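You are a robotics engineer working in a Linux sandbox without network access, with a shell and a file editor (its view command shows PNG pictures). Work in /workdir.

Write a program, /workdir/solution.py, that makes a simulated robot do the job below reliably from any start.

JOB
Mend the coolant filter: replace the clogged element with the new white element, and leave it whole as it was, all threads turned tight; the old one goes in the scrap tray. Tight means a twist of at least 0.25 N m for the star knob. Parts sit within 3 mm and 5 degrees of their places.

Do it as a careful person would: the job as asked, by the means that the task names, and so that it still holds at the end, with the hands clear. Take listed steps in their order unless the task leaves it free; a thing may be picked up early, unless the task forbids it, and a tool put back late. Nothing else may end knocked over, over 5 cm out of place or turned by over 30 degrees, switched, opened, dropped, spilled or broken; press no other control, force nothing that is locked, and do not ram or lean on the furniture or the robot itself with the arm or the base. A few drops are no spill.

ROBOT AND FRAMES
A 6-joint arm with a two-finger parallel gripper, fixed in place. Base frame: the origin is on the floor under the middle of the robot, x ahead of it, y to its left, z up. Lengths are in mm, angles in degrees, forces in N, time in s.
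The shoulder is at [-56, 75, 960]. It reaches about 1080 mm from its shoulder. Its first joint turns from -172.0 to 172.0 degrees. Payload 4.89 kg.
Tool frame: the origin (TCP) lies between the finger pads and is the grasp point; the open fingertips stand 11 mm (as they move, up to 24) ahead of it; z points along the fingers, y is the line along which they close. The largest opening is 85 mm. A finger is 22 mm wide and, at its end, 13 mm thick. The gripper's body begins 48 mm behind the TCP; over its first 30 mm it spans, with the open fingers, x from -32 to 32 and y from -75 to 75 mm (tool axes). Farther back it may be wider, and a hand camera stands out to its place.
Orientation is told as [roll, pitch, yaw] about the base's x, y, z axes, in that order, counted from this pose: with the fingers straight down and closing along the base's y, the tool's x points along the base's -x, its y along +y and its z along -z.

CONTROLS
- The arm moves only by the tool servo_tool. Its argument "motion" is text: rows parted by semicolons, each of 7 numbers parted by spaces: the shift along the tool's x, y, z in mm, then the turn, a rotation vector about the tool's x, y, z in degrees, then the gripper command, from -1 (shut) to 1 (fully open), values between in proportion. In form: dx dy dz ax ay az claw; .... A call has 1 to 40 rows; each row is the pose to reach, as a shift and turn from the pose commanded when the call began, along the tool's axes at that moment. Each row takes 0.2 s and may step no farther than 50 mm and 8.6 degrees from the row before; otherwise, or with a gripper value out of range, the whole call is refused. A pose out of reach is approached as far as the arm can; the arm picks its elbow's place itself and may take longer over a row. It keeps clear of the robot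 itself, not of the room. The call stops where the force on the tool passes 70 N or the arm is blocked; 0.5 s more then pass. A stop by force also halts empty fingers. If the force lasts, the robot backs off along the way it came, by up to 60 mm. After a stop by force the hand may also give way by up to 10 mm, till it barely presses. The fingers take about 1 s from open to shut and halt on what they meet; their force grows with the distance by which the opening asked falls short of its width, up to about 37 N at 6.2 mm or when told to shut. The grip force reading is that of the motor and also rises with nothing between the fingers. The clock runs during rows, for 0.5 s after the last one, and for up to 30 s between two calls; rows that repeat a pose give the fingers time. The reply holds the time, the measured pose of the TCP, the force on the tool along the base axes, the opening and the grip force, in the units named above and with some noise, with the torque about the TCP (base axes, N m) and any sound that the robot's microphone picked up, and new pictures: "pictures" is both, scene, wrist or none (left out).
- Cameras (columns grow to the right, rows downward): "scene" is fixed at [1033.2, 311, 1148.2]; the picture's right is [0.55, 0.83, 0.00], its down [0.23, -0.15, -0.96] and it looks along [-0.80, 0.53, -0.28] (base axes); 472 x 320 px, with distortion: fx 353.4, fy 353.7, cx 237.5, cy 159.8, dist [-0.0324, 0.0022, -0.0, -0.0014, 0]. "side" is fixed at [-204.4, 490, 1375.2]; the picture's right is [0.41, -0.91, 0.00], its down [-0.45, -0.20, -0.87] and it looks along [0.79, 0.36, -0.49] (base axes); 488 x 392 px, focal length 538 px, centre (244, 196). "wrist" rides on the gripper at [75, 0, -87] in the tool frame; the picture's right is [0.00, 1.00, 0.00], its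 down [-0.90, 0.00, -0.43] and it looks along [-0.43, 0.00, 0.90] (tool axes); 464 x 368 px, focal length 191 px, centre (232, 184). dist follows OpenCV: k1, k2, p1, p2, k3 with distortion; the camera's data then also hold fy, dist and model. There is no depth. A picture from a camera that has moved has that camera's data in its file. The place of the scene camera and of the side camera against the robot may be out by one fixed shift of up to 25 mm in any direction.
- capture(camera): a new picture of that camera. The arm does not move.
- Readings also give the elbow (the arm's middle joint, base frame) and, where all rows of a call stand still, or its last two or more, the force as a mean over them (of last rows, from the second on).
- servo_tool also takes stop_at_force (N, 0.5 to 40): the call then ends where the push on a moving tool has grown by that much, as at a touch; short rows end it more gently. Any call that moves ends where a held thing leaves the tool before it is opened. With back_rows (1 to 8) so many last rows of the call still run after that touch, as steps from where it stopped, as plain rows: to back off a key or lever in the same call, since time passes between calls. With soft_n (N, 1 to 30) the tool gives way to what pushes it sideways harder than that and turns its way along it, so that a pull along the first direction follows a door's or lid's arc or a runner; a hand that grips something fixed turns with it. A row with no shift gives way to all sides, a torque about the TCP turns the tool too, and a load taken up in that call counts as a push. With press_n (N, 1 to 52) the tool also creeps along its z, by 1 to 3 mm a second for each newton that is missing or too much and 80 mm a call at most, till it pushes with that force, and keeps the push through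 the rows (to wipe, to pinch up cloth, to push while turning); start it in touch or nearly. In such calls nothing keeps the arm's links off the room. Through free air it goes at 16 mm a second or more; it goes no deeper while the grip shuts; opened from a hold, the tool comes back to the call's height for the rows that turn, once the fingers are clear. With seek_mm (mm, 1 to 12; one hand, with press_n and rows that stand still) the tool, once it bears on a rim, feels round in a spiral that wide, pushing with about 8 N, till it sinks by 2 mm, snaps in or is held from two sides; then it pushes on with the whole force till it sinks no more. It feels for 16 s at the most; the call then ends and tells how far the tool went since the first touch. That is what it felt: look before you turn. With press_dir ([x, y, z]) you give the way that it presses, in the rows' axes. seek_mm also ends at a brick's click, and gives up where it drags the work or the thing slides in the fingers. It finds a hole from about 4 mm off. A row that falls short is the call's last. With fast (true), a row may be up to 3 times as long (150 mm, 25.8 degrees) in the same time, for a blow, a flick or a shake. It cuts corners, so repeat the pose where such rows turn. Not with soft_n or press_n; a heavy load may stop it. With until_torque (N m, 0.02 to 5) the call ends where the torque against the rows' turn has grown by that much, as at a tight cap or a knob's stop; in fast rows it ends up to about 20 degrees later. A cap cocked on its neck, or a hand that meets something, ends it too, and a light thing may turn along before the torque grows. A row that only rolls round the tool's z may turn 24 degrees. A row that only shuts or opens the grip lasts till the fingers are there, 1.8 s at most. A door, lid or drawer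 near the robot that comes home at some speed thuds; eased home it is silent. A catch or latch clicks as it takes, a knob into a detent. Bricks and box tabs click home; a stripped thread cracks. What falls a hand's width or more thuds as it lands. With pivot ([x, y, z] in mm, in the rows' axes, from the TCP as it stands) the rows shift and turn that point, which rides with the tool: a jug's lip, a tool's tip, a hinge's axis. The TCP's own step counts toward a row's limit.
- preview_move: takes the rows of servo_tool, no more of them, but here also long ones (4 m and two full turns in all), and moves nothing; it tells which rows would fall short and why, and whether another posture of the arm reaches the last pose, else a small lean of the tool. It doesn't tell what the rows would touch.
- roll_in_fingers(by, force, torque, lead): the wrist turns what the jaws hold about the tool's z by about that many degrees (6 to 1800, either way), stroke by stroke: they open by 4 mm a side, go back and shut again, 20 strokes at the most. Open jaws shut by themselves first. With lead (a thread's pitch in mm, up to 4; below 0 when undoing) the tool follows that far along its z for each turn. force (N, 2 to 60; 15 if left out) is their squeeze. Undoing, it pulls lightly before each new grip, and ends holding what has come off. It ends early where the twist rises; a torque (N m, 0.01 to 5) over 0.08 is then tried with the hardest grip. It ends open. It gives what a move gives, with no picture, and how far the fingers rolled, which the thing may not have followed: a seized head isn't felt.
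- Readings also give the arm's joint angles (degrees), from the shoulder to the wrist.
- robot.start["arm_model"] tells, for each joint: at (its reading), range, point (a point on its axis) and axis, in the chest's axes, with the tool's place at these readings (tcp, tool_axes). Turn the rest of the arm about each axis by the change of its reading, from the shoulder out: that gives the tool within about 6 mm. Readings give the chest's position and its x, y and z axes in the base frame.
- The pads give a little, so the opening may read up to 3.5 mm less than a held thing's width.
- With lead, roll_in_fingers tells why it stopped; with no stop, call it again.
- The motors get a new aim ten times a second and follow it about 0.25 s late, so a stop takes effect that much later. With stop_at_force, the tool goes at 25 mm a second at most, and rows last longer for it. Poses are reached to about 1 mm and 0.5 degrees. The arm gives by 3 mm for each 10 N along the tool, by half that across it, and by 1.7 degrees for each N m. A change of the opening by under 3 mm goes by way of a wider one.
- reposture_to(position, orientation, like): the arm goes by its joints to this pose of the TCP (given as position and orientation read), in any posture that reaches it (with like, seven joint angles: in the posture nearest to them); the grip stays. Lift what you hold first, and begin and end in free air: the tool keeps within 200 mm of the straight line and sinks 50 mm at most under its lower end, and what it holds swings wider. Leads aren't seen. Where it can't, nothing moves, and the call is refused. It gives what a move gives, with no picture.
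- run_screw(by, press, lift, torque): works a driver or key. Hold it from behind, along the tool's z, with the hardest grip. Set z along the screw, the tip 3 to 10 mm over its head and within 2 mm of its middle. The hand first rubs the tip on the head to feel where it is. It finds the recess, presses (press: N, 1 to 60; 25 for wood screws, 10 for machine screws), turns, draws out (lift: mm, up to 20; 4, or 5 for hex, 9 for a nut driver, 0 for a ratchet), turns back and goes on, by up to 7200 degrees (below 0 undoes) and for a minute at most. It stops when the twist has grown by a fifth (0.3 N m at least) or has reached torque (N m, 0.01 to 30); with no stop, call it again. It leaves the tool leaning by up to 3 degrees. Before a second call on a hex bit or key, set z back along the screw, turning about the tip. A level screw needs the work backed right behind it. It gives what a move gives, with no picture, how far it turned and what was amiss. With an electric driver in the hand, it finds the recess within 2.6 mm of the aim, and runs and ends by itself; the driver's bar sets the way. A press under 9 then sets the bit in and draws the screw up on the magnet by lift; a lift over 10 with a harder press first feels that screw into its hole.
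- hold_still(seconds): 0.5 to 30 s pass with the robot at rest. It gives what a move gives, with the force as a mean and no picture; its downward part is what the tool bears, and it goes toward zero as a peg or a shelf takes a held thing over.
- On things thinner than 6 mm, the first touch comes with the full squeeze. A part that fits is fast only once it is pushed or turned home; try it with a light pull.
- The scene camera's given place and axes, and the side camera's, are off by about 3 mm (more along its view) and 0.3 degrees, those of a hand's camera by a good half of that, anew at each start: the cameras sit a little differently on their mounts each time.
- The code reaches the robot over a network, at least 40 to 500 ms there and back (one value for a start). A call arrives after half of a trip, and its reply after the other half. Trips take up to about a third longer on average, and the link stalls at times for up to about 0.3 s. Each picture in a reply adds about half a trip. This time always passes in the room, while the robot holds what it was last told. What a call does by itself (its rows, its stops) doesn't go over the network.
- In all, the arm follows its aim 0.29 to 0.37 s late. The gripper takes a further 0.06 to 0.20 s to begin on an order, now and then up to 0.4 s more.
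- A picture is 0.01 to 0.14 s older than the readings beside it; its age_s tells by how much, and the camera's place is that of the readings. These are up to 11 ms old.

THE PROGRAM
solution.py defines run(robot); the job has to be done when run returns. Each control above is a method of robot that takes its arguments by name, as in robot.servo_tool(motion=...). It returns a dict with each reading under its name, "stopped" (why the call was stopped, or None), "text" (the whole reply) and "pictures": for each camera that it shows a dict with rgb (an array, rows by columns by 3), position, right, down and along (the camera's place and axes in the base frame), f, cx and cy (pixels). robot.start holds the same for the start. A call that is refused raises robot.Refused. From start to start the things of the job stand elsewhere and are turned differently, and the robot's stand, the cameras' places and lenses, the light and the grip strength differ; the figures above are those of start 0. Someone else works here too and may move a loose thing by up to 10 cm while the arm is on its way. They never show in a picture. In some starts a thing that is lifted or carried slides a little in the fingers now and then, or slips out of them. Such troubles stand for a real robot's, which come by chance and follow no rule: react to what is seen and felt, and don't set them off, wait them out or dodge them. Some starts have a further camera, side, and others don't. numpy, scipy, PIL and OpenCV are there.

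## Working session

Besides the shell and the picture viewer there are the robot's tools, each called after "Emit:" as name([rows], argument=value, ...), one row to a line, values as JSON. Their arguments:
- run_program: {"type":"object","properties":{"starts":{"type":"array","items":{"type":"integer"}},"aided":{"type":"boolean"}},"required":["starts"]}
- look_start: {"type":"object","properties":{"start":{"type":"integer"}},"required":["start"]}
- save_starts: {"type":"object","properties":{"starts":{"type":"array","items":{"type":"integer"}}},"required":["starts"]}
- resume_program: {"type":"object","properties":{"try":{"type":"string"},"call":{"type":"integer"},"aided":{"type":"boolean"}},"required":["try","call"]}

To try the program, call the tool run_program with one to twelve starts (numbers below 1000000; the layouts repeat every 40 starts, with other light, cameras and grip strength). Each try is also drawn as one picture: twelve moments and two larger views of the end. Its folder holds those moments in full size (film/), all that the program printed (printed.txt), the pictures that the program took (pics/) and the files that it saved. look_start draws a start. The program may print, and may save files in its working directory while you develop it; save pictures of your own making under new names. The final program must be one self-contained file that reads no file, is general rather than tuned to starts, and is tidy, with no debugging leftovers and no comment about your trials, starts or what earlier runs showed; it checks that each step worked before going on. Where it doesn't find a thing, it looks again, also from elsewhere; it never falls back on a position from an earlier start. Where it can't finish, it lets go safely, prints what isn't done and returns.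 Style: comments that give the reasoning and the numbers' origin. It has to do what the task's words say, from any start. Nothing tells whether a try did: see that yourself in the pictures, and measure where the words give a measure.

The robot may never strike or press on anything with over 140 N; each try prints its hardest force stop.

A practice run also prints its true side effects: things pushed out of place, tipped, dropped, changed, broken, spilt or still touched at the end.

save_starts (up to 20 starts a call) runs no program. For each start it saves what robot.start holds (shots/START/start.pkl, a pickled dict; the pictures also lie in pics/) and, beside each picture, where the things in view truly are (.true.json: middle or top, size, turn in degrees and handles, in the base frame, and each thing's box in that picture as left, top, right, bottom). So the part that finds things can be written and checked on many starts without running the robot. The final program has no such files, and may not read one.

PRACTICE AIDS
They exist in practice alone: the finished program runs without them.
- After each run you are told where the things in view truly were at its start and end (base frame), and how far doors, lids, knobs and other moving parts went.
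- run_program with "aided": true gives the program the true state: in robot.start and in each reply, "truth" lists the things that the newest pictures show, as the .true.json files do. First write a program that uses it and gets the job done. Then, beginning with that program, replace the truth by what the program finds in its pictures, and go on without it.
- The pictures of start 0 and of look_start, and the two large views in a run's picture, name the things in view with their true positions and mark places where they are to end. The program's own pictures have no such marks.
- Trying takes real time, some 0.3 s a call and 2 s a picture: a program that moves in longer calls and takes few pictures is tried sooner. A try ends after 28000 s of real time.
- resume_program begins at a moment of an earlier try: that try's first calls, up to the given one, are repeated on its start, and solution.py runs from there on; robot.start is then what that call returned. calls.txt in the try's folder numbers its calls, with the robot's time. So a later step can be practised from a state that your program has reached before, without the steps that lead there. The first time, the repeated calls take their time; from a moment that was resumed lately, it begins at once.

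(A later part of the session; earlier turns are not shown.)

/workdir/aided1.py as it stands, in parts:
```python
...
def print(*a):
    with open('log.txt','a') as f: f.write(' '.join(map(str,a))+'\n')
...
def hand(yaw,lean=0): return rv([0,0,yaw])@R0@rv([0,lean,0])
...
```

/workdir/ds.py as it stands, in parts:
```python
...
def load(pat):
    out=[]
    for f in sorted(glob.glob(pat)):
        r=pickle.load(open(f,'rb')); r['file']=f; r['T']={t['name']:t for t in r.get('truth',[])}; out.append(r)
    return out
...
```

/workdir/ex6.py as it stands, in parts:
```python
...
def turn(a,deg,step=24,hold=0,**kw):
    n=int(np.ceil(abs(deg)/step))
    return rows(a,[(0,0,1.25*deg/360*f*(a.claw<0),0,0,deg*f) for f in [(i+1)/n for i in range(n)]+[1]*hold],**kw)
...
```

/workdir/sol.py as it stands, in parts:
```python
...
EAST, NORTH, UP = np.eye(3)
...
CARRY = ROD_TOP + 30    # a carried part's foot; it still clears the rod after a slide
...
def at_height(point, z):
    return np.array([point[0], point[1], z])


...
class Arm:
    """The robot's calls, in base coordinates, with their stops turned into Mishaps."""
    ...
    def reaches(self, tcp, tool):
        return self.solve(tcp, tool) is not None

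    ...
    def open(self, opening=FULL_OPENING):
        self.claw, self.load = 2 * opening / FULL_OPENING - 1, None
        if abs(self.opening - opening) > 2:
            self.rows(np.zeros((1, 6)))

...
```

```bash
cd /workdir && sed -n 520,860p sol.py
```

```text
        """Spots where a loose part can rest: off the block and the other parts, and in the tray or
        with some bare bench within 5 cm, which rules out the floor and the pictures on the leaflet."""
        feet = square(at_height(near, self.bench), reach, 3).reshape(-1, 3)
        in_tray = self.in_tray(feet)
        free = in_tray | (self._on_map(cv2.blur(np.float32(self.bare), (21, 21)), feet) > 0.2)
        for top, radius in self.columns(part) + [(self.axis, BLOCK_RADIUS - 10)]:
            free &= apart(feet, top) > radius
        for spot in self.ruled_out:
            free &= apart(feet, spot) > 15
        return (feet + in_tray[:, None] * UP * TRAY_FLOOR)[free]

    def newly_covered(self, views, part, near, reach):
        """The footholds in the tray, and those that were free but show no bench in these views."""
        self.map_bench(*views)
        feet = self.footholds(part, near, reach)
        was_free = self._on_map(self.ever_bare, feet) | (apart(feet, near) < 30)
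        return feet[was_free & ~self._on_map(self.bare, feet) | self.in_tray(feet)]

    def find_tray(self, view, near, reach=200, cell=4):
        """Fit the tray's rectangle: red inside counts for it, other colours inside and red just
        outside count against it, and what is hidden counts neither way."""
        points = square(at_height(near, self.bench + TRAY_RIM / 2), reach, cell)
        red, clear = view.sample(view.red * view.clear, points), view.sample(view.clear, points)
        best = least = 0.25     # so much of the tray must show

        def total(layer, mask):
            return cv2.filter2D(layer, -1, np.float32(mask), borderType=cv2.BORDER_CONSTANT)

        for yaw in range(0, 180, 6):
            beyond = (abs(square(0, 112, cell) @ turn(UP * yaw))[..., :2] - TRAY_SIZE / 2).max(-1)
            inside = beyond < 0
            score = (total(2 * red - clear, inside) - total(red, ~inside & (beyond < 20))) / inside.sum()
            score -= apart(points, near) / 5000     # where part of it is hidden, the nearest fit wins
            if score.max() > best:
                best = score.max()
                self.tray, self.tray_yaw = at_height(points.reshape(-1, 3)[score.argmax()], self.bench), yaw
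        return best > least

    def _coloured_like(self, view, part, tops, frame):
        """Whether the part's colour shows in each pose: on its top if upright, else at both ends
        and amid its side, which may be darker. A top with the bench's own colour is just the
        bench, ringed by a tube's bend; a shiny side may well mirror it, though."""
        fallen, like = frame[2, 2] < 0.9, True
        along = np.outer([0.15, 0.5, 0.85], frame[:, 2] * part.height)
        for spot in circle(4, 8) - along[:, None] if fallen else [circle(12, 8)]:
            tint = np.median(view.sample(view.tint, tops[:, None] + spot), axis=1) - self.tint
            like &= ((view.sample(view.clear, tops[:, None] + spot).min(1) > 0.9)
                     & (tint + fallen * UP > part.tints[0]).all(1) & (tint < part.tints[1]).all(1)
                     & (fallen | (abs(tint) > [0.05, 0.04, 0.08]).any(1)))
        return like

    def _refine(self, views, part, foot, frame, ways):
        """Shift a pose along two ways and turn it until it fits best: (match, top, frame). Only an
        upset part may lean, as on a tube, and only where that gains 0.01 for each degree."""
        axes = np.eye(3)[[part.upset, part.upset, part.shape.lobes > 0 or abs(frame[2, 2]) < 0.9]]

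        def pose(x):
            turned = turn(x[2:] @ axes) @ frame
            return foot + x[:2] @ ways + part.resting(turned), turned

        def fit(x, coarse):
            top, turned = pose(x)
            return joint_match(views, part.shape, top[None], turned, coarse)[0] - 0.01 * apart(x[2:] @ axes, 0)

        x, steps = np.zeros(2 + len(axes)), np.array([1, 1] + [2] * len(axes))
        x, _ = climb(lambda x: fit(x, True), x, 1.5 * steps)
        x, score = climb(lambda x: fit(x, False), x, 0.5 * steps)
        return (score, *pose(x))

    def _fits(self, views, part, feet, tilt=0, ways=np.array([EAST, NORTH])):
        """Up to four different poses at these feet that fit well: (match, top, frame)."""
        frames, fits = part.frames(tilt), []
        scores = np.zeros((len(frames), len(feet)))
        for row, frame in enumerate(frames):
            tops = feet + part.resting(frame)
            like = [self._coloured_like(views[0], part, batch, frame) for batch in batches(tops)]
            for batch in batches(np.flatnonzero(np.concatenate([[], *like]))):
                scores[row, batch] = joint_match(views, part.shape, tops[batch], frame, True)
        while len(fits) < 4 and scores.max(initial=0) > max([0.1] + [fit[0] / 2 for fit in fits]):
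            row, column = np.unravel_index(scores.argmax(), scores.shape)
            fits.append(self._refine(views, part, feet[column], frames[row], ways))
            scores[np.ix_(frames[:, :, 2] @ frames[row, :, 2] > 0.7,
                          np.linalg.norm(feet - feet[column], axis=1) < 12)] = 0
        return fits

    def find_level(self, view, part, near, reach):
        """The upright part's top and frame, looked for at the height of near; or None."""
        fits = self._fits([view], part, square(near - UP * part.height, reach, 3).reshape(-1, 3))
        score, *pose = max(fits, key=lambda fit: fit[0], default=[0])
        return pose if score > part.least_match else None

    def find(self, view, part, near, reach):
        """Look for the part on the rod, and upright on the bench within reach of near, and note its
        pose. On the rod or right where it last was, a slightly poorer match will do."""
        last = np.full(3, np.inf) if part.top is None else part.top
        options = [(score + 0.05 * (apart(top, last) < 6), top, frame, False)
                   for score, top, frame in self._fits([view], part, self.footholds(part, near, reach))]
        if apart(last, self.axis) < 30:
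            feet = self.axis + np.arange(part.seat - part.height - 4, ROD_TOP + 3, 2)[:, None] * UP
            ways = np.array([UP, unit(np.cross(view.eye - self.axis, UP))])
            options += [(score + 0.05, top, frame, True)
                        for score, top, frame in self._fits([view], part, feet, ways=ways)
                        if apart(top, self.axis) < 3 and top[2] > self.bench + part.seat - 10]
            if part.upset and not part.shape.lobes:
                # A hollow part that falls back may hang askew on the rod's tip. The canister has
                # 6 mm of play round the element, which lets it lean by 11 degrees.
                feet = square(self.axis + UP * (ROD_TOP + 2 - part.height), 3, 3).reshape(-1, 3)
                options += [(*fit, True) for tilt in (5, 10) for fit in self._fits([view], part, feet, tilt)]
        return part.adopt(options, part.least_match)

    def find_anyhow(self, views, part, feet, unlikely=()):
        """Look for the part in every way that it can rest, and note its pose. Among so many poses
        some fit clutter, so several views must agree; one of them may be blocked, though. Turned
        end for end it fits nearly as well, and then the way it was last known to point decides.
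        At the unlikely tilts it must fit better."""
        options = [(score + 0.02 * frame[:, 2] @ part.frame[:, 2] - 0.05 * (tilt in unlikely), top, frame, False)
                   for tilt in (0, *part.rests, *unlikely)
                   for score, top, frame in self._fits(views, part, feet, tilt)]
        return part.adopt(options, part.least_match - 0.1)

    def clearance(self, part, tcp, tool):
        """The least gap between the open hand and everything but this part. The hand is taken as
        balls round its fingertips, knuckles, body, the two boxes at its wrist, and the wrist."""
        half = part.opening / 2
        balls = np.array([(0, side * (half + out), z, radius) for side in (-1, 1) for out, z, radius in
                          ((6, 12, 12), (10, -10, 13), (15, -35, 18), (8, -62, 26))]
                         + [(0, 0, -85, 36), (50, 0, -100, 24), (82, 0, -97, 28), (-48, 0, -115, 30),
                            (0, 0, -160, 45), (0, 0, -240, 60)])
        middles, radii = tcp + balls[:, :3] @ tool.T, balls[:, 3]
        gaps = [(apart(middles, top) - radius - 2, middles[:, 2] - top[2])
                for top, radius in self.columns(part) + [(self.axis + UP * ROD_TOP, 4)]
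                if apart(tcp, self.axis) > 30 or apart(top, self.axis) > 10]
        gaps.append((self.room(middles, ignoring=part), middles[:, 2] - self.bench - LOW_THINGS))
        beside, above = np.moveaxis(gaps, 1, 0)
        outside = np.hypot(beside.clip(0), above.clip(0)) + np.maximum(beside, above).clip(None, 0)
        return (outside - radii).min()

    def parking_place(self, part, radius, robot, near):
        """Bare bench with room for the hand, not far from near, and close enough to the robot
        that upright fingers still reach it should someone move the part by 10 cm. A part that
        topples there should not get to the bench's edge, taken as the hull round the bare cells."""
        others = [self.axis] + [top for top, _ in self.columns(part)]
        spacing = np.min([apart(self.cells, other) for other in others], axis=0)
        room = self.room(self.cells)
        possible = (room >= radius + 10) & (spacing >= 75) & (apart(self.cells, robot) <= 900)
        if not possible.any():
            raise Mishap('no bare bench was seen')
        hull = cv2.convexHull(np.int32(np.argwhere(room > 20)[:, ::-1]))
        inland = 20 + self._depth(cv2.fillConvexPoly(np.zeros(room.shape, np.uint8), hull, 1))
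        shunned, (knob, canister) = list(self.cramped), self.parts[:2]
        if part is knob and canister.on_rod:    # the tall canister, next to come off, has first choice
            shunned.append(self.parking_place(canister, canister.width / 2, robot, near))
        merit = (room.clip(0, radius + 45) + 0.5 * spacing.clip(0, 130) + 0.6 * inland.clip(0, part.height + radius)
                 - 0.1 * apart(self.cells, near) - 0.3 * (apart(self.cells, robot) - 780).clip(0)
                 - 0.5 * sum((130 - apart(self.cells, spot)).clip(0) for spot in shunned))
        return self.cells[possible][merit[possible].argmax()]


# ---------------------------------------------------------------- the job

class Job:
    def __init__(self, robot):
        self.robot = robot
        self.arm = Arm(robot)
        self.scene = Scene()
        self.knob, self.canister, self.clogged, self.white = self.scene.parts
        self.held = None        # the part in the fingers, with its top and its axes in the tool frame
        self.held_top = self.held_frame = None
        self.twist = 0.         # that the knob has been tightened with
        self.bumps = []         # grip poses on the way to which the hand touched something

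    # ---- getting about

    def rise(self, z):
        """Straight up to height z, or as high as the arm reaches there."""
        arm = self.arm
        for height in np.arange(z, arm.tcp[2] + 4, -15):
            if arm.reaches(at_height(arm.tcp, height), arm.tool):
                arm.move(at_height(arm.tcp, height), step=20)
                return

    def travel(self, tcp, tool):
        """Take the empty hand to a pose by a way that passes over everything on the bench."""
        arm, level = self.arm, self.scene.bench + TRAVEL
        self.rise(level)
        if tcp[2] < level:
            arm.move(at_height(tcp, level), tool)
        arm.move(tcp, tool)

    def look_at(self, point, distance, swing=0., lean=0., off=15.):
        """Look at a point from that far and that many degrees off the tool's z; at 15, it shows
        well clear of the fingers."""
        yaw = self.arm.bearing(point) + swing
        for extra in (0, -8, 8, -16, 16, -24, 24, -32, 32):
            tool = hand(yaw, lean + extra)
            tcp = point - tool @ (CAMERA + distance * turn(NORTH * -off) @ UP)
            if tcp[2] > self.scene.bench + TRAVEL - 10 and self.arm.reaches(tcp, tool):
                if distance > 250:
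                    self.rise(self.scene.bench + TRAVEL)
                self.arm.move(tcp, tool)
                return self.arm.look()
        raise Mishap('no pose gives that view')

    def posture(self, part, tcp_for, yaws, leans, least_room=-np.inf):
        """The TCP, given by tcp_for(tool), and the tool axes for gripping or setting down a part: in
        reach, also at carrying height, and else with much room, little lean and near the first yaw."""
        arm, options = self.arm, []
        for yaw in yaws:
            for lean in leans:
                tool = hand(yaw, lean)
                tcp = tcp_for(tool)
                room = self.scene.clearance(part, tcp, tool)
                room -= 20 * sum(apart(tcp, place) < 15 and abs(tool[:, 1] @ axes[:, 1]) > 0.9
                                 for place, axes in self.bumps)
                cost = 0.04 * abs(wrap(yaw - yaws[0])) + 0.4 * abs(lean) - min(room, 20) - 3 * min(room, 5)
                if room > least_room:
                    options.append((cost, tcp, tool))
        for _, tcp, tool in sorted(options, key=lambda option: option[0]):
            if arm.reaches(tcp, tool) and arm.reaches(at_height(tcp, self.carrying_height(part)), tool):
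                return tcp, tool
        raise Mishap('the hand cannot get there')

    def carrying_height(self, part):
        return self.scene.bench + CARRY + part.height - part.depth

    # ---- finding things

    def leads(self):
        """Places worth a look: big red patches, as the scrap tray stands beside the filter; after
        those, a ring round the robot."""
        arm = self.arm
        pictures = self.robot.start['pictures'].values()
        patches = [patch for picture in pictures for patch in View(picture).red_patches(USUAL_BENCH + 15)]
        for area, place in sorted(patches, key=lambda patch: -patch[0])[:4]:
            if area > 2500 and apart(place, arm.foot) < 1200:   # a seventh of the tray
                yield place
        first = arm.bearing(arm.tcp)
        for swing in (0, 35, 70, 35, 0, -35, -70, -105):
            yield at_height(arm.foot, USUAL_BENCH) + turn(UP * (first + swing)) @ EAST * 800

    def find_filter(self):
        for lead in self.leads():
            # The hand stays 20 cm short of the lead, off the machines that may stand beyond it.
            for short, lean in ((30, -12), (150, 0)):
                try:
                    aim = lead - short * unit((lead - self.arm.foot) * FLAT)
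                    found = self.spot_knob(self.look_at(aim, 440, lean=lean), lead)
                    if found:
                        return self.measure_filter(*found)
                except Mishap as mishap:
                    print(f'Looking for the filter: {mishap}.')
        raise Stuck('the filter was not found')

    def spot_knob(self, view, near):
        """The knob's top and frame, if it shows beside the tray. The leaflet has pictures of the
        knob too, so the canister's outline must show under it (about 0.23; by chance 0.05)."""
        scene, knob = self.scene, self.knob
        if not scene.find_tray(view, near, reach=400):
            return None
        scene.tint = view.usual_tint(square(scene.tray, 110, 4))
        found = scene.find_level(view, knob, scene.tray + UP * knob.seat, 320)
        if not found or view.match(self.canister.shape, found[0][None] - UP * knob.height, np.eye(3))[0] < 0.12:
            return None
        scene.tint = view.usual_tint(square(found[0] - UP * knob.seat, 200, 5))
        return found

    def measure_filter(self, top, frame):
        """Sight the knob from all round. The lines of sight must meet, which gives both the rod's
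        axis and how far the camera sits off its given place. Leaning the hand tells the height,
        and sighting through different parts of the picture the camera's place along its view."""
        arm, scene, knob = self.arm, self.scene, self.knob
        equations, values = [0.1 * np.eye(3, 6, 3)], [np.zeros(3)]    # sights 0.2 mm, mount 2 mm
        for stance in ((200, 0, 0, 15), (150, 120, 0, 32), (152, 60, 18, 5), (150, 0, -22, 15),
                       (150, -60, 0, 32), (160, -90, 18, 32), (150, -120, -22, 5)):
            view = self.look_at(top, *stance)
            found = scene.find_level(view, knob, top, 24)
            if found:
                top, frame = found
                sight = unit(top - view.eye)
                across = np.eye(3) - np.outer(sight, sight)
                equations.append(np.hstack([across, -across @ view.tool]))
                values.append(across @ view.eye)
        matrix, values = np.vstack(equations), np.concatenate(values)
        solution = np.linalg.lstsq(matrix, values, rcond=None)[0]
        if len(equations) < 5 or abs(matrix @ solution - values).max() > 1.5:
            raise Mishap('the sightings of the knob do not agree')
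        knob.top, knob.frame, arm.mount = solution[:3], frame, solution[3:]
        scene.settle(knob.top - UP * knob.seat)
        for part in (self.canister, self.clogged):
            part.top = scene.axis + UP * part.seat

    def survey(self, point, swing, sought):
        """Look over the bench round a point, and note which of the other parts have been moved."""
        scene = self.scene
        view = self.look_at(at_height(point, scene.bench), 440, swing)
        scene.map_bench(view)
        scene.find_tray(view, scene.tray)
        for part in scene.parts:
            if part is not sought and part.top is not None and not part.on_rod:
                if not scene.find(view, part, part.foot, 9):
                    scene.find(view, part, part.foot, 130)
        return view

    def examine(self, part):
        """Tell from three sides how a part lies that may have fallen; False if it is not there."""
        scene, views = self.scene, []
        for swing in (0, 120, -120, -50, 50):
            with suppress(Mishap):      # a view from the far side may be out of reach
                if len(views) < 3:
                    views.append(self.look_at(part.foot, 310, swing, lean=-10))
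        if len(views) > 1:
            scene.map_bench(*views)
            propped = () if part is self.knob else (60, 75, 105, 120)   # one end on the block or the tray
            if scene.find_anyhow(views, part, scene.footholds(part, part.foot, 24), propped):
                return True
        scene.ruled_out.append(part.foot)
        return False

    def locate(self, part, wary=False):
        """Find a part: near where it last was, then from other sides, then all over the bench.
        When wary, or after the knob was dropped, one look from afar is not trusted, as a part may
        look the same upside down."""
        scene, views = self.scene, []
        last = scene.axis if part.top is None else part.foot
        ring = circle(180, 4) @ turn(UP * (self.arm.bearing(scene.axis) + 45))
        for point, swing in [(last, 0), (last, 90), (last, -90)] + [(scene.axis + way, 0) for way in ring]:
            try:
                views = [self.survey(point, swing, part), *views[:2]]
            except Mishap as mishap:
                print(f'Looking for the {part.name}: {mishap}.')
                continue
            found = scene.find(views[0], part, point, 130) or scene.find(views[0], part, point, 280)
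            sure = found and (part.on_rod or not (wary or part is self.knob and part.upset))
            if not found and len(views) == 3:
                found = scene.find_anyhow(views, part, scene.newly_covered(views, part, point, 280))
            if sure or found and self.examine(part):
                scene.ruled_out.clear()
                return
            part.upset = True
        raise Stuck(f'the {part.name} was not found')
```

```bash
cd /workdir && sed -n 860,1210p sol.py
```

```text
    def seated(self, part):
        """Whether the part is home on the rod, by a close and slanting look at its top. That tells
        the height to about 2 mm; a part caught on the rod's tip stands 10 mm high or more."""
        arm, scene = self.arm, self.scene
        if not part.on_rod:
            return False
        hover = at_height(scene.axis, max(part.top[2] + HOVER, scene.bench + ROD_TOP + 20))
        if np.linalg.norm(arm.tcp - hover) > 15:
            self.travel(hover, hand(arm.bearing(scene.axis)))
        return (scene.find(arm.look(), part, scene.axis, 0) and part.on_rod
                and part.top[2] < scene.bench + part.seat + 5)

    # ---- gripping and carrying

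    def take(self, part, tcp, tool):
        arm = self.arm
        if arm.move(tcp, tool, touch=6):
            self.bumps.append((tcp, tool))
            raise Mishap('the open hand touched something')
        arm.shut(part.width)
        # Shutting centres the part between the pads and sets it parallel to them.
        frame, between_pads = arm.tool.T @ part.frame, np.array([1, 0, 1])
        self.held, self.held_top = part, (part.top - arm.tcp) @ arm.tool * between_pads
        self.held_frame = turn(np.degrees(np.cross(frame[:, 2], unit(frame[:, 2] * between_pads)))) @ frame

    def grip(self, part, goals):
        """Grip an upright part by its top, leaning the hand if it or a goal is far away."""
        arm, scene = self.arm, self.scene
        bearing, spin = arm.bearing(part.top), part.spin

        def serves(lean):
            return all(arm.reaches(at_height(goal, self.carrying_height(part)), hand(arm.bearing(goal), lean))
                       for goal in goals)

        yaws, leans = any_yaw(bearing), list(filter(serves, LEANS)) or LEANS[-1:]
        if part is self.knob and part.on_rod:   # across two flats, with room to turn it loose
            yaws, leans = [bearing - STROKE / 2 + wrap(spin - bearing + STROKE / 2, 60)], [0]
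        elif part is self.knob:
            yaws = bearing + wrap(spin - bearing, 60) + np.arange(0, 360, 60)
        _, tool = self.posture(part, lambda tool: part.top - UP * part.depth, yaws, leans)
        arm.open(part.opening)
        self.travel(part.top + UP * HOVER, tool)
        view, foot = arm.look(), part.foot
        if not scene.find(view, part, foot, 12) or apart(part.foot, foot) > 10:
            scene.find(view, part, foot, 130)
            raise Mishap('it is no longer where it was')
        if part.on_rod and apart(part.top, scene.axis) > 3:     # askew: closing along its lean rights it
            arm.open()
            tool = turn(UP * wrap(heading(part.top - scene.axis) - heading(tool[:, 1]), 180)) @ tool
        if part.on_rod:
            part.top, part.frame = at_height(scene.axis, part.top[2]), turn(UP * part.spin)
        self.take(part, part.top - UP * part.depth, turn(UP * wrap(part.spin - spin, 60)) @ tool)
        part.upset = False

    def grip_fallen(self, part):
        """Grip a fallen part by its middle. The hand leans in from the side of the part's top, so
        that leaning as far the other way turns it by a right angle. Where there is no room for
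        that, it comes from above, to lay the part somewhere better."""
        # Where a finger has met something beside the middle, it tries nearer to either end. Of a
        # part that stands on its head it takes only 30 mm, as more would reach the knuckles.
        bumps, length = sum(apart(place, part.foot) < 50 for place, _ in self.bumps), part.shape.length
        along = max(length * (0.5, 0.25, 0.75)[bumps % 3], -part.frame[2, 2] * length - 30)
        middle = part.top - part.frame[:, 2] * along

        def tcp_for(tool):      # the fingertips stand 22 mm ahead; their lower corner stays 4 mm up
            tcp = middle - 11 * tool[:, 2]
            corner = tcp[2] + 22 * tool[2, 2] - 11 * abs(tool[2, 0])
            return tcp + UP * max(part.foot[2] + 4 - corner, 0)

        # Upside down, any side will do that puts the pads on two of the knob's tips.
        yaws = [heading(part.frame[:, 2])] if part.tilt < 135 else part.spin + np.arange(30, 390, 60)
        try:
            tcp, tool = self.posture(part, tcp_for, yaws, [min(part.tilt / 2, MOST_LEAN)], least_room=0)
        except Mishap:
            self.scene.cramped.append(part.foot)
            tcp, tool = self.posture(part, tcp_for, [*yaws, yaws[0] + 180], LEANS)
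        self.arm.open(part.opening)
        self.travel(tcp + UP * 50, tool)
        self.take(part, tcp, tool)

    def follow(self):
        """Note where the held part now is."""
        self.held.top = self.arm.tcp + self.arm.tool @ self.held_top
        self.held.frame = self.arm.tool @ self.held_frame

    def check_hold(self):
        """Measure how far the part has slid in the fingers, which it does under its own weight."""
        part, view = self.held, self.arm.look()
        self.follow()
        slides = np.arange(-20, 40, 0.5)
        scores = view.match(part.shape, part.top - slides[:, None] * UP, part.frame)
        slide = slides[scores.argmax()]
        if part.upright and abs(slide) > 2.5 and scores.max() > 0.3:    # less is within the fit's error
            part.top = part.top - slide * UP
            self.held_top = (part.top - view.tcp) @ view.tool
        view.hide(part.shape, part.top, part.frame)
        return view

    def held_lean(self):
        """The lean of the hand at which the held part is upright."""
        x, _, z = self.held_frame[:, 2]
        return np.degrees(np.arctan2(x, -z))

    def place_top(self, top, tool=None, **options):
        """Move the held part's top to a point."""
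        tool = self.arm.tool if tool is None else tool
        try:
            return self.arm.move(top - tool @ self.held_top, tool, **options)
        finally:
            self.follow()

    def lift(self):
        """Raise the held part to carrying height, and further if it has slid on the way."""
        level = self.scene.bench + CARRY + self.held.height
        for _ in range(2):
            self.rise(level - (self.arm.tool @ self.held_top)[2])
            self.check_hold()
            if self.held.top[2] > level - 8:
                return

    def carry(self, foot, yaws, lean):
        """Bring the held part over the spot where it is to rest, and look down."""
        part = self.held

        def top_for(tool):
            return foot + part.resting(tool @ self.held_frame)

        _, tool = self.posture(part, lambda tool: top_for(tool) - tool @ self.held_top, yaws, [lean])
        self.place_top(at_height(top_for(tool), self.scene.bench + CARRY + part.height), tool)
        return self.check_hold()

    def release(self):
        part, self.held = self.held, None
        self.arm.open(part.opening)
        self.rise(max(part.top[2] + HOVER, self.arm.tcp[2] + 20))

    def set_down(self, foot):
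        """Lower the held part onto a point until it is felt to stand, and let go."""
        part = self.held
        top = foot + part.resting(part.frame)
        if not self.place_top(top - UP * 8, touch=4):
            raise Mishap('nothing was felt under it')
        self.check_hold()
        if part.top[2] > top[2] + 9:
            raise Mishap('something is in its way')
        part.on_rod = False
        self.release()

    # ---- what is done with a held part

    def park(self):
        """Set the held part on bare bench: upright, or as near to that as the hand can lean."""
        arm, scene, part, square_on = self.arm, self.scene, self.held, self.held_lean()
        tilt = next((tilt for tilt in (0, *part.rests) if abs(square_on) - tilt < MOST_LEAN + 5), part.rests[-1])
        radius = max(part.width, part.height if tilt % 180 else 0) / 2
        foot = scene.axis
        for _ in range(2):      # twice if something has been put there meanwhile
            foot = scene.parking_place(part, radius, arm.foot, foot)
            # A part that is laid down lies across the arm, so the hand can lean in from either end.
            yaws = arm.bearing(foot) + (np.array([90, -90, 70, -70, 110, -110]) if tilt else any_yaw(0))
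            scene.map_bench(self.carry(foot, yaws, square_on - np.sign(square_on) * tilt))
            if scene.room(foot) > radius + 5:
                break
        self.place_top(foot + part.resting(part.frame) + UP * 60, step=25)
        self.set_down(foot)

    def scrap(self):
        scene, part = self.scene, self.held
        for _ in range(3):
            aim = scene.tray
            scene.find_tray(self.carry(aim, any_yaw(self.arm.bearing(aim)), self.held_lean()), aim)
            if apart(scene.tray, aim) < 25:     # the element has 35 mm to spare on each side
                self.place_top(aim + UP * (part.height + TRAY_RIM + 30), step=25)
                if scene.find_tray(self.check_hold(), aim) and apart(scene.tray, aim) < 25:
                    return self.set_down(aim + UP * TRAY_FLOOR)
                self.lift()
        raise Mishap('the tray was not under it')

    def thread_on_rod(self, stop):
        """Lower the held part over the rod until its top is at the height stop, feeling for the
        hole where it bears on the rod's tip or on the seat's rim."""
        scene, part = self.scene, self.held
        self.place_top(scene.axis + UP * (ROD_TOP + part.height + 8), step=15, touch=6)
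        line = scene.axis
        for _ in range(4):
            self.place_top(at_height(line, scene.bench + stop - 5), touch=6)
            self.check_hold()
            part.on_rod = True
            if part.top[2] < scene.bench + stop + 2:
                return
            self.arm.seek()
            self.follow()
            line = part.top
            if part.top[2] < scene.bench + stop + 5:    # pressed home; a part on the tip is 10 higher
                return
        raise Mishap('it does not go down over the rod')

    def fit(self):
        """Put the held part on the rod, the canister facing as it did."""
        arm, axis, part = self.arm, self.scene.axis, self.held
        yaw = yaw_of(arm.tool) - part.spin if part is self.canister else arm.bearing(axis)
        self.carry(axis + UP * (part.seat - part.height), any_yaw(yaw), self.held_lean())
        self.thread_on_rod(part.seat)
        self.release()

    # ---- the knob's thread

    def regrip_knob(self, sense, z):
        """Swing the open hand back for another stroke (sense +1 tightens, -1 loosens)."""
        arm, axis = self.arm, self.scene.axis
        arm.open(self.knob.opening)
        swing = wrap(yaw_of(arm.tool) - arm.bearing(axis))
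        arm.roll(60 * round((swing - sense * STROKE / 2) / 60))
        if np.linalg.norm(arm.tcp - at_height(axis, z)) > 1.8:     # more than the arm's own play
            arm.move(at_height(axis, z), hand(yaw_of(arm.tool)))
        arm.shut(self.knob.width)

    def knob_is_loose(self):
        """Pull lightly. The arm gives 1.5 mm under the 5 N, so only a far longer rise counts."""
        start = self.arm.tcp[2]
        pull = [(0, 0, -rise, 0, 0, 0) for rise in np.arange(1.5, 9.1, 1.5)]
        return not self.arm.rows(pull, stop_at_force=5)['stopped'] and self.arm.tcp[2] > start + 6

    def unscrew(self):
        arm, self.twist = self.arm, 0.
        z = self.knob.top[2] - self.knob.depth
        for _ in range(16):     # 13 mm of thread, more than the rod stands out of the canister
            arm.roll(-STROKE, PITCH)
            if self.knob_is_loose():
                # Turning about the rod has also centred the knob along the pads.
                self.held_top = (at_height(self.scene.axis, arm.tcp[2] + self.knob.depth) - arm.tcp) @ arm.tool
                return
            z += PITCH * STROKE / 360
            self.regrip_knob(-1, z)
        self.release()
        raise Stuck('the knob does not come off')

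    def screw_on(self):
        arm, scene, knob = self.arm, self.scene, self.knob
        if abs(self.held_lean()) > 3:
            raise Mishap('it is not square in the fingers')
        self.carry(scene.axis + UP * ROD_TOP, [arm.bearing(scene.axis) + STROKE / 2], 0)
        self.thread_on_rod(knob.seat + 7)   # where its thread begins to bear
        z, stops = knob.top[2] - knob.depth, 0
        arm.roll(STROKE, PITCH, until_torque=0.3, press_n=4)    # the push helps the thread to catch
        if self.knob_is_loose():
            raise Mishap('its thread did not catch')
        self.held = None
        for _ in range(16):
            z = max(z - PITCH * STROKE / 360, scene.bench + knob.seat - knob.depth)
            self.regrip_knob(1, z)
            # The stop comes late by about 0.15 N m, so the knob ends near 0.45 N m.
            stops += arm.roll(STROKE, PITCH, until_torque=0.3)
            self.twist = arm.twist if stops else 0.
            if self.twist > TIGHT or stops > 2:
                break
        self.held, knob.top = knob, at_height(scene.axis, z + knob.depth)
        self.release()

    # ---- the steps

    def recover(self):
        """After a mishap: park what is still held, unless it is the knob on its thread; then open
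        the hand and draw it away."""
        arm, part = self.arm, self.held
        try:
            if part and arm.load and (part is not self.knob or self.knob_is_loose()):
                self.lift()
                self.park()
        except Mishap as mishap:
            print(f'Setting the {part.name} aside: {mishap}.')
            with suppress(Mishap):      # at least let go only when it rests on something
                if arm.load:
                    self.place_top(at_height(part.top, self.scene.bench), touch=4)
        self.held = None
        if arm.claw < 0:
            arm.open(max(arm.opening + 12, self.knob.opening) if arm.opening < 70 else FULL_OPENING)
        self.rise(self.scene.bench + TRAVEL)

    def bring(self, part, put, arrived, goals):
        """Handle a part until a look shows that it has arrived."""
        for attempt in range(ATTEMPTS):
            try:
                self.locate(part, wary=attempt > 1)
                if arrived(part):
                    return
                if not part.upright:
                    self.grip_fallen(part)
                    self.lift()
                    self.park()
                    continue
                self.grip(part, goals())
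                if part is self.knob and part.on_rod:
                    self.unscrew()
                self.lift()
                put()
                if self.scene.find(self.arm.look(), part, part.foot, 12) and arrived(part):
                    return
            except Mishap as mishap:
                print(f'The {part.name}: {mishap}; looking again.')
                part.upset = True
                self.recover()
        raise Stuck(f'{ATTEMPTS} attempts with the {part.name} failed')

    def steps(self):
        scene = self.scene

        def aside(part):
            return not part.on_rod

        def scrapped(part):
            return not part.on_rod and scene.in_tray(part.foot)

        def fastened(part):
            return self.twist > TIGHT and self.seated(part)

        def filter_only():
            return [scene.axis]

        def tray_and_beyond():      # the tray is loose, so it may get farther away
            return [scene.tray + 50 * unit((scene.tray - self.arm.foot) * FLAT)]

        def scrap_clogged():
            self.bring(self.clogged, self.scrap, scrapped, tray_and_beyond)

        return [('find the filter', self.find_filter),
                ('find the white element', lambda: self.locate(self.white)),
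                ('take off the knob', lambda: self.bring(self.knob, self.park, aside, list)),
                ('take off the canister', lambda: self.bring(self.canister, self.park, aside, list)),
                ('scrap the clogged element', scrap_clogged),
                ('fit the white element', lambda: self.bring(self.white, self.fit, self.seated, filter_only)),
                ('fit the canister', lambda: self.bring(self.canister, self.fit, self.seated, filter_only)),
                ('tighten the knob', lambda: self.bring(self.knob, self.screw_on, fastened, filter_only)),
                ('check that the clogged element is still in the tray', scrap_clogged)]


def run(robot):
    job = Job(robot)
    steps = job.steps()
    try:
        while steps:
            steps[0][1]()
            steps.pop(0)
        print(f'The filter is mended; the knob was tightened with {job.twist:.2f} N m.')
    except (Stuck, Mishap, robot.Refused) as reason:
        print(f'Stopped, as {reason}. Not done: {", ".join(name for name, _ in steps)}.')
    try:
        job.recover()
    except (Mishap, robot.Refused) as reason:
        print(f'The hand could not be drawn away: {reason}.')
```

```bash
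cd /workdir && cat t24.py; echo ------; cat t25.py; echo ------; cat dev_tail.py; echo -----; cat lg.py; ls; ls tries 2>/dev/null | tail -40
```

```text
from ov import *
import glob,re
np.set_printoptions(suppress=True,precision=0,linewidth=200)
def inland(sc):
    inside=np.zeros(sc.bare.shape,np.uint8)
    room=sc.room(sc.cells)
    cv2.fillConvexPoly(inside,cv2.convexHull(np.int32(np.argwhere(room>20)[:,::-1])),1)
    return 20+sc.CELL*cv2.distanceTransform(np.pad(inside,1),cv2.DIST_L2,5)[1:-1,1:-1]
def place(sc,part,radius,robot,near,w,avoid=(),far=900):
    others=[sc.axis]+[top for top,_ in sc.columns(part)]
    spacing=np.min([apart(sc.cells,o) for o in others],axis=0); room=sc.room(sc.cells)
    merit=(room.clip(0,radius+45)+0.5*spacing.clip(0,130)-0.1*apart(sc.cells,near)-0.3*(apart(sc.cells,robot)-780).clip(0)
      +w*inland(sc).clip(0,part.height+radius)-0.5*sum((130-apart(sc.cells,s)).clip(0) for s in avoid))
    merit[(room<radius+10)|(spacing<75)|(apart(sc.cells,robot)>far)]=-np.inf
    return sc.cells.reshape(-1,3)[merit.argmax()]
ims=[]; seen=set()
for run in sorted(glob.glob('runs/02[1-8]_*'))[::-1]:
    lay=int(run.split('start')[1])%40
    if lay in seen or '024' in run: continue
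    L=open(run+'/log.txt').read(); ns=[int(n) for n in re.findall(r'(?m)^(\d+) survey/look_at/look',L)]
    if not ns: continue
    seen.add(lay)
    v,d=view_of(f'{run}/{ns[0]:03d}_look_at.pkl'); j=d['job']; sc=Scene(); sc.settle(j['axis']); sc.tint=j['tint']; sc.tray=j['tray']; sc.map_bench(v)
    st=pickle.load(open(run+'/start.pkl','rb')); R=type('R',(),{'start':st}); foot=Arm(R).foot
    kn,can,cl,wh=sc.parts; can.top=sc.axis+UP*134; cl.top=sc.axis+UP*118
    T=[t for t in d['truth'] if t['name']=='white element']
    if T: wh.top=np.array(T[0]['centre'])+UP*36
    I=inland(sc); res=[]; im=np.dstack([np.uint8(sc.bare)*120]*3).copy(); im=cv2.resize(im,None,fx=2,fy=2,interpolation=cv2.INTER_NEAREST)
    for w,reserve,col in ((0,False,(0,0,255)),(0.6,True,(0,255,0))):
        kn.top=None; b=sc.bare.copy()
        av=[place(sc,can,28,foot,sc.axis,w)] if reserve else []
        k=place(sc,kn,19,foot,sc.axis,w,av); kn.top=k+UP*26; sc.bare[apart(sc.cells,k)<22]=False
        c=place(sc,can,28,foot,sc.axis,w); res.append((round(float(sc._on_map(I,c))),round(float(sc.room(c))),round(apart(c,foot)),'k',round(apart(k,foot)),round(apart(k,c))))
        sc.bare=b
        for p,r in ((k,7),(c,11)): cv2.circle(im,tuple(np.int32((p-sc.cells[0,0])[:2]/2.5)),r,col,1+(w>0))
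    print(lay,res); ims.append(cv2.putText(im[::-1][40:260].copy(),str(lay),(4,20),0,.7,(255,255,255),2))
ims=ims[:30]
cv2.imwrite('v/m.png',np.vstack([np.hstack(ims[i:i+5]) for i in range(0,len(ims)//5*5,5)]))
------
from ov import *
import glob,re
for run in sorted(glob.glob('runs/028_*')):
    L=open(run+'/log.txt').read(); ns=[int(n) for n in re.findall(r'(?m)^(\d+) survey/look_at/look',L)]
    v,d=view_of(f'{run}/{ns[0]:03d}_look_at.pkl'); j=d['job']; sc=Scene(); sc.settle(j['axis']); sc.tint=j['tint']; sc.tray=j['tray']; sc.map_bench(v)
    foot=Arm(type('R',(),{'start':pickle.load(open(run+'/start.pkl','rb'))})).foot
    kn,can,cl,wh=sc.parts; can.top=sc.axis+UP*134; cl.top=sc.axis+UP*118; kn.top=sc.axis+UP*200
    wh.top=np.array([t for t in d['truth'] if t['name']=='white element'][0]['centre'])+UP*36
    k=sc.parking_place(kn,19,foot,sc.axis); kn.top=k+UP*26; c=sc.parking_place(can,28,foot,sc.axis)
    print(run,round(apart(k,foot)),round(apart(c,foot)),round(apart(k,c)),end=' | ')
------


# ======== development wrapper
import pickle, time, traceback
def _log(*a):
    with open('log.txt','a') as f: f.write(' '.join(map(str,a))+'\n')
_print=print
def print(*a): _log('PRINT',*a); _print(*a)
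np.set_printoptions(suppress=True,precision=1,linewidth=200)
class _Proxy:
    def __init__(s,r): s.r=r; s.start=r.start; s.Refused=r.Refused; s.n=0; s.k=0; s.job=None; pickle.dump(r.start,open('start.pkl','wb'))
    def __getattr__(s,name):
        def call(**kw):
            st=[f.name for f in traceback.extract_stack()[:-1] if f.name not in ('run','<lambda>','<module>','rows','w','bring','_run')]
            st=st[-3:]
            r=getattr(s.r,name)(**kw); s.n+=1
            extra=[l for l in r['text'].split('\n') if not l.startswith(('chest','elbow','joint','time','position','orient','contact_f','moment','grip_w','finger_f','mean f','taken'))]
            _log(s.n,'/'.join(st),r.get('time'),r.get('position'),r.get('orientation'),'F',r.get('mean force',r.get('contact_force')),'Mz',r.get('moment',[0,0,0])[2],'w',r.get('grip_width'),str([e[:60] for e in extra]) if extra else '')
            if r.get('pictures'):
                d={k:v for k,v in r.items()}; d['state']={k:v for k,v in r.items() if k not in ('pictures','truth')}; j=s.job
                d['job']=dict(mount=j.arm.mount,axis=j.scene.axis,tint=j.scene.tint,tray=j.scene.tray,held=j.held and j.held.name,held_top=j.held_top,held_frame=j.held_frame)
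                pickle.dump(d,open(f'{s.n:03d}_{st[-2] if len(st)>1 else ""}.pkl','wb'))
                if 'truth' in r: _log('   TRUTH',[(t['name'][:8],t.get('centre'),t.get('tilt')) for t in r['truth'] if t['name'] in ('star knob','filter canister','white element','clogged element','scrap tray')])
            return r
        return call
def _wrap(cls,name,post):
    f=getattr(cls,name)
    def w(self,*a,**k):
        t=time.process_time(); r=f(self,*a,**k); _log('   >',name,post(self,r,*a,**k),'cpu %.1f'%(time.process_time()-t)); return r
    setattr(cls,name,w)
_wrap(Scene,'find',lambda s,r,v,p,n,re:(p.name,r,re,p.top,'tilt',round(p.tilt),round(heading(p.frame[:,2])) if p.tilt>1 else '','spin',round(p.spin),p.on_rod,round(float(v.match(p.shape,p.top[None],p.frame)[0]),2) if r else None))
_wrap(Scene,'find_anyhow',lambda s,r,vs,p,ft,*m:(p.name,r,len(ft),p.top,'foot',p.foot,'tilt',round(p.tilt),round(heading(p.frame[:,2])) if p.tilt>1 else '','spin',round(p.spin),[round(float(v.match(p.shape,p.top[None],p.frame)[0]),2) for v in vs] if r else None))
_wrap(Scene,'find_tray',lambda s,r,*a,**k:(r,s.tray,s.tray_yaw))
_wrap(Scene,'parking_place',lambda s,r,*a,**k:(r,s.room(r)))
_wrap(Job,'measure_filter',lambda s,r,*a:(s.scene.axis,s.arm.mount,s.scene.tint*100))
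_wrap(Job,'check_hold',lambda s,r:(s.held.name,s.held_top,round(s.held_lean(),1),s.held.top))
_wrap(Job,'knob_is_loose',lambda s,r:r)
_wrap(Job,'posture',lambda s,r,p,*a,**k:(p.name,round(wrap(yaw_of(r[1])-s.arm.bearing(r[0]))),round(np.degrees(np.arctan2(r[1][2,0],-r[1][2,2]))),'room',round(s.scene.clearance(p,*r),1)))
_init=Job.__init__
def _i(self,robot): _init(self,robot); robot.job=self
Job.__init__=_i
_run=run
def run(robot):
    try: _run(_Proxy(robot))
    except Exception: _log(traceback.format_exc()); raise
-----
import sys,re
# lg.py RUN FROM TO [truthname]
L=open(f'runs/{sys.argv[1]}/log.txt').read().split('\n'); a,b=int(sys.argv[2]),int(sys.argv[3]); want=sys.argv[4] if len(sys.argv)>4 else ''
n=0
for l in L:
    m=re.match(r'(\d+) ',l)
    if m: n=int(m.group(1))
    if not a<=n<=b or 'find_tray' in l: continue
    if 'TRUTH' in l:
        l='   T '+' '.join(x for x in re.findall(r"\('[^)]*\)",l) if want in x)
    elif '> find' in l and want and want.split()[0][:4] not in l and not (want=='filter' and 'canister' in l): continue
    l=l.replace('np.float64','').replace('array','').replace('_run_code/','').replace('_run_module_as_main/','')
    l=re.sub(r' cpu \S+','',l); l=re.sub(r'Mz \S+ ','',l) if 'screw' not in l else l
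    print(l[:210])
aided1.py
an1.py
dev_tail.py
ds.py
ex1.py
ex2.py
ex3.py
ex4.py
ex5.py
ex6.py
ex7.py
ex8.py
exh.py
exp_drop.py
exp_resume.py
exp_slip.py
fallen.pkl
lg.py
lg2.py
lib0.py
mont.py
mounts.pkl
ov.py
pics
pk.py
runs
shots
sm.py
sol.py
sol_v1.py
sol_v2.py
sol_v3.py
sol_v4.py
sol_v5.py
solution.py
st1.py
start0
summ.py
t1.py
t10.py
t11.py
t12.py
t13.py
t14.py
t15.py
t16.py
t17.py
t18.py
t19.py
t2.py
t20.py
t21.py
t22.py
t23.py
t24.py
t25.py
t3.py
t4.py
t5.py
t6.py
t7.py
t8.py
t9.pkl
t9.py
v
vis.py
```

```bash
cd /workdir && ls runs | tail -26; ls runs/030_start8 | head -8; grep -n "PRINT" runs/030_start8/log.txt; cat runs/030_start8/printed.txt | tail -40 | cut -c1-260
```

```text
028_start5
028_start9
029_start1000
029_start10372
029_start11414
029_start12455
029_start2041
029_start3083
029_start4124
029_start5166
029_start6207
029_start7248
029_start8290
029_start9331
030_start11
030_start16
030_start17
030_start20
030_start21
030_start22
030_start24
030_start25
030_start28
030_start29
030_start32
030_start8
002_look_at.pkl
004_look_at.pkl
006_look_at.pkl
008_look_at.pkl
010_look_at.pkl
012_look_at.pkl
014_look_at.pkl
016_look_at.pkl
260:PRINT The canister: it slipped out of the fingers; looking again.
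380:PRINT The canister: it slipped out of the fingers; looking again.
390:PRINT Looking for the canister: no pose gives that view.
391:PRINT Looking for the canister: no pose gives that view.
434:PRINT The canister: it slipped out of the fingers; looking again.
630:PRINT The filter is mended; the knob was tightened with 0.36 N m.
The canister: it slipped out of the fingers; looking again.
The canister: it slipped out of the fingers; looking again.
Looking for the canister: no pose gives that view.
Looking for the canister: no pose gives that view.
The canister: it slipped out of the fingers; looking again.
The filter is mended; the knob was tightened with 0.36 N m.
```

```bash
cd /workdir && cat ov.py; cat > t26.py <<'EOF'
from ov import *
import glob
for run in sorted(glob.glob('runs/030_*')):
    st=pickle.load(open(run+'/start.pkl','rb')); arm=Arm(type('R',(),{'start':st}))
    out=[]
    for z in (740+20,740+205,740+CARRY+72-11,740+CARRY+94-16):
        for lean in (0,-16):
            rs=[r for r in range(600,1100,5) if arm.reaches(at_height(arm.foot,z)+turn(UP*55)@EAST*r,hand(55,lean))]
            out.append(max(rs))
    print(run,arm.foot,out)
EOF
python t26.py
```

```text
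import pickle, sys, numpy as np, cv2
import sol
from sol import *
class A: pass
def view_of(f):
    d=pickle.load(open(f,'rb')); a=A(); s=d['state']
    a.tcp=np.array(s['position'],float); a.tool=Rotation.from_euler('xyz',s['orientation'],degrees=True).as_matrix()@hand(0); a.opening=s['grip_width']; a.mount=d['job']['mount']
    return View(d['pictures']['wrist'],a), d
def draw(v,shape,top,frame,scale=4,crop=None,col=(255,0,0)):
    im=cv2.resize(np.uint8(v.rgb),None,fx=scale,fy=scale,interpolation=cv2.INTER_CUBIC)
    pts,tg,sh=shape.outline(((v.eye-top)@frame)[None])
    px=v.project(top+pts[0][sh[0]]@frame.T)
    for p in px: cv2.circle(im,tuple(int(round(x)) for x in (p+.5)*scale-.5),2,col,-1)
    c=((v.project(top[None])[0]+.5)*scale).astype(int)
    return im,c
if __name__=='__main__':
    ims=[]
    for f in ['runs/014_start0/144_seated.pkl','runs/014_start0/138__run_code.pkl']:
        v,d=view_of(f); p=make_parts()[3]
        top=d['job']['axis']+UP*118; print(top, v.tcp, [ (t['name'],t['centre']) for t in d['truth'] if 'white' in t['name']])
        im,c=draw(v,p.shape,top,np.eye(3))
        ims.append(cv2.getRectSubPix(im,(600,700),(float(c[0]),float(c[1]+100))))
    cv2.imwrite('v/m.png',np.hstack(ims)[...,::-1])
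runs/030_start11 [ 60.1   0.  960. ] [920, 980, 885, 960, 875, 950, 870, 945]
runs/030_start16 [ 59.8   0.  960.1] [915, 980, 885, 960, 875, 950, 870, 945]
runs/030_start17 [ 59.9   0.  960.1] [915, 980, 885, 960, 880, 950, 870, 945]
runs/030_start20 [ 60.   0. 960.] [915, 980, 885, 960, 875, 950, 870, 945]
runs/030_start21 [ 60.2   0.  960. ] [915, 980, 885, 960, 875, 950, 870, 945]
runs/030_start22 [5.990e+01 1.000e-01 9.601e+02] [915, 980, 885, 960, 875, 950, 870, 945]
runs/030_start24 [ 59.8   0.  959.9] [915, 980, 885, 960, 875, 950, 870, 945]
runs/030_start25 [ 59.9   0.  960. ] [915, 980, 885, 960, 875, 950, 870, 945]
runs/030_start28 [ 6.01e+01 -1.12e-01  9.60e+02] [915, 980, 885, 960, 875, 950, 870, 945]
runs/030_start29 [ 60.    0.  960.1] [915, 980, 885, 960, 875, 950, 870, 945]
runs/030_start32 [ 6.00e+01 -1.12e-01  9.60e+02] [915, 980, 885, 960, 875, 950, 870, 945]
runs/030_start8 [ 6.000e+01 -1.120e-01  9.601e+02] [920, 980, 885, 960, 875, 950, 870, 945]
```

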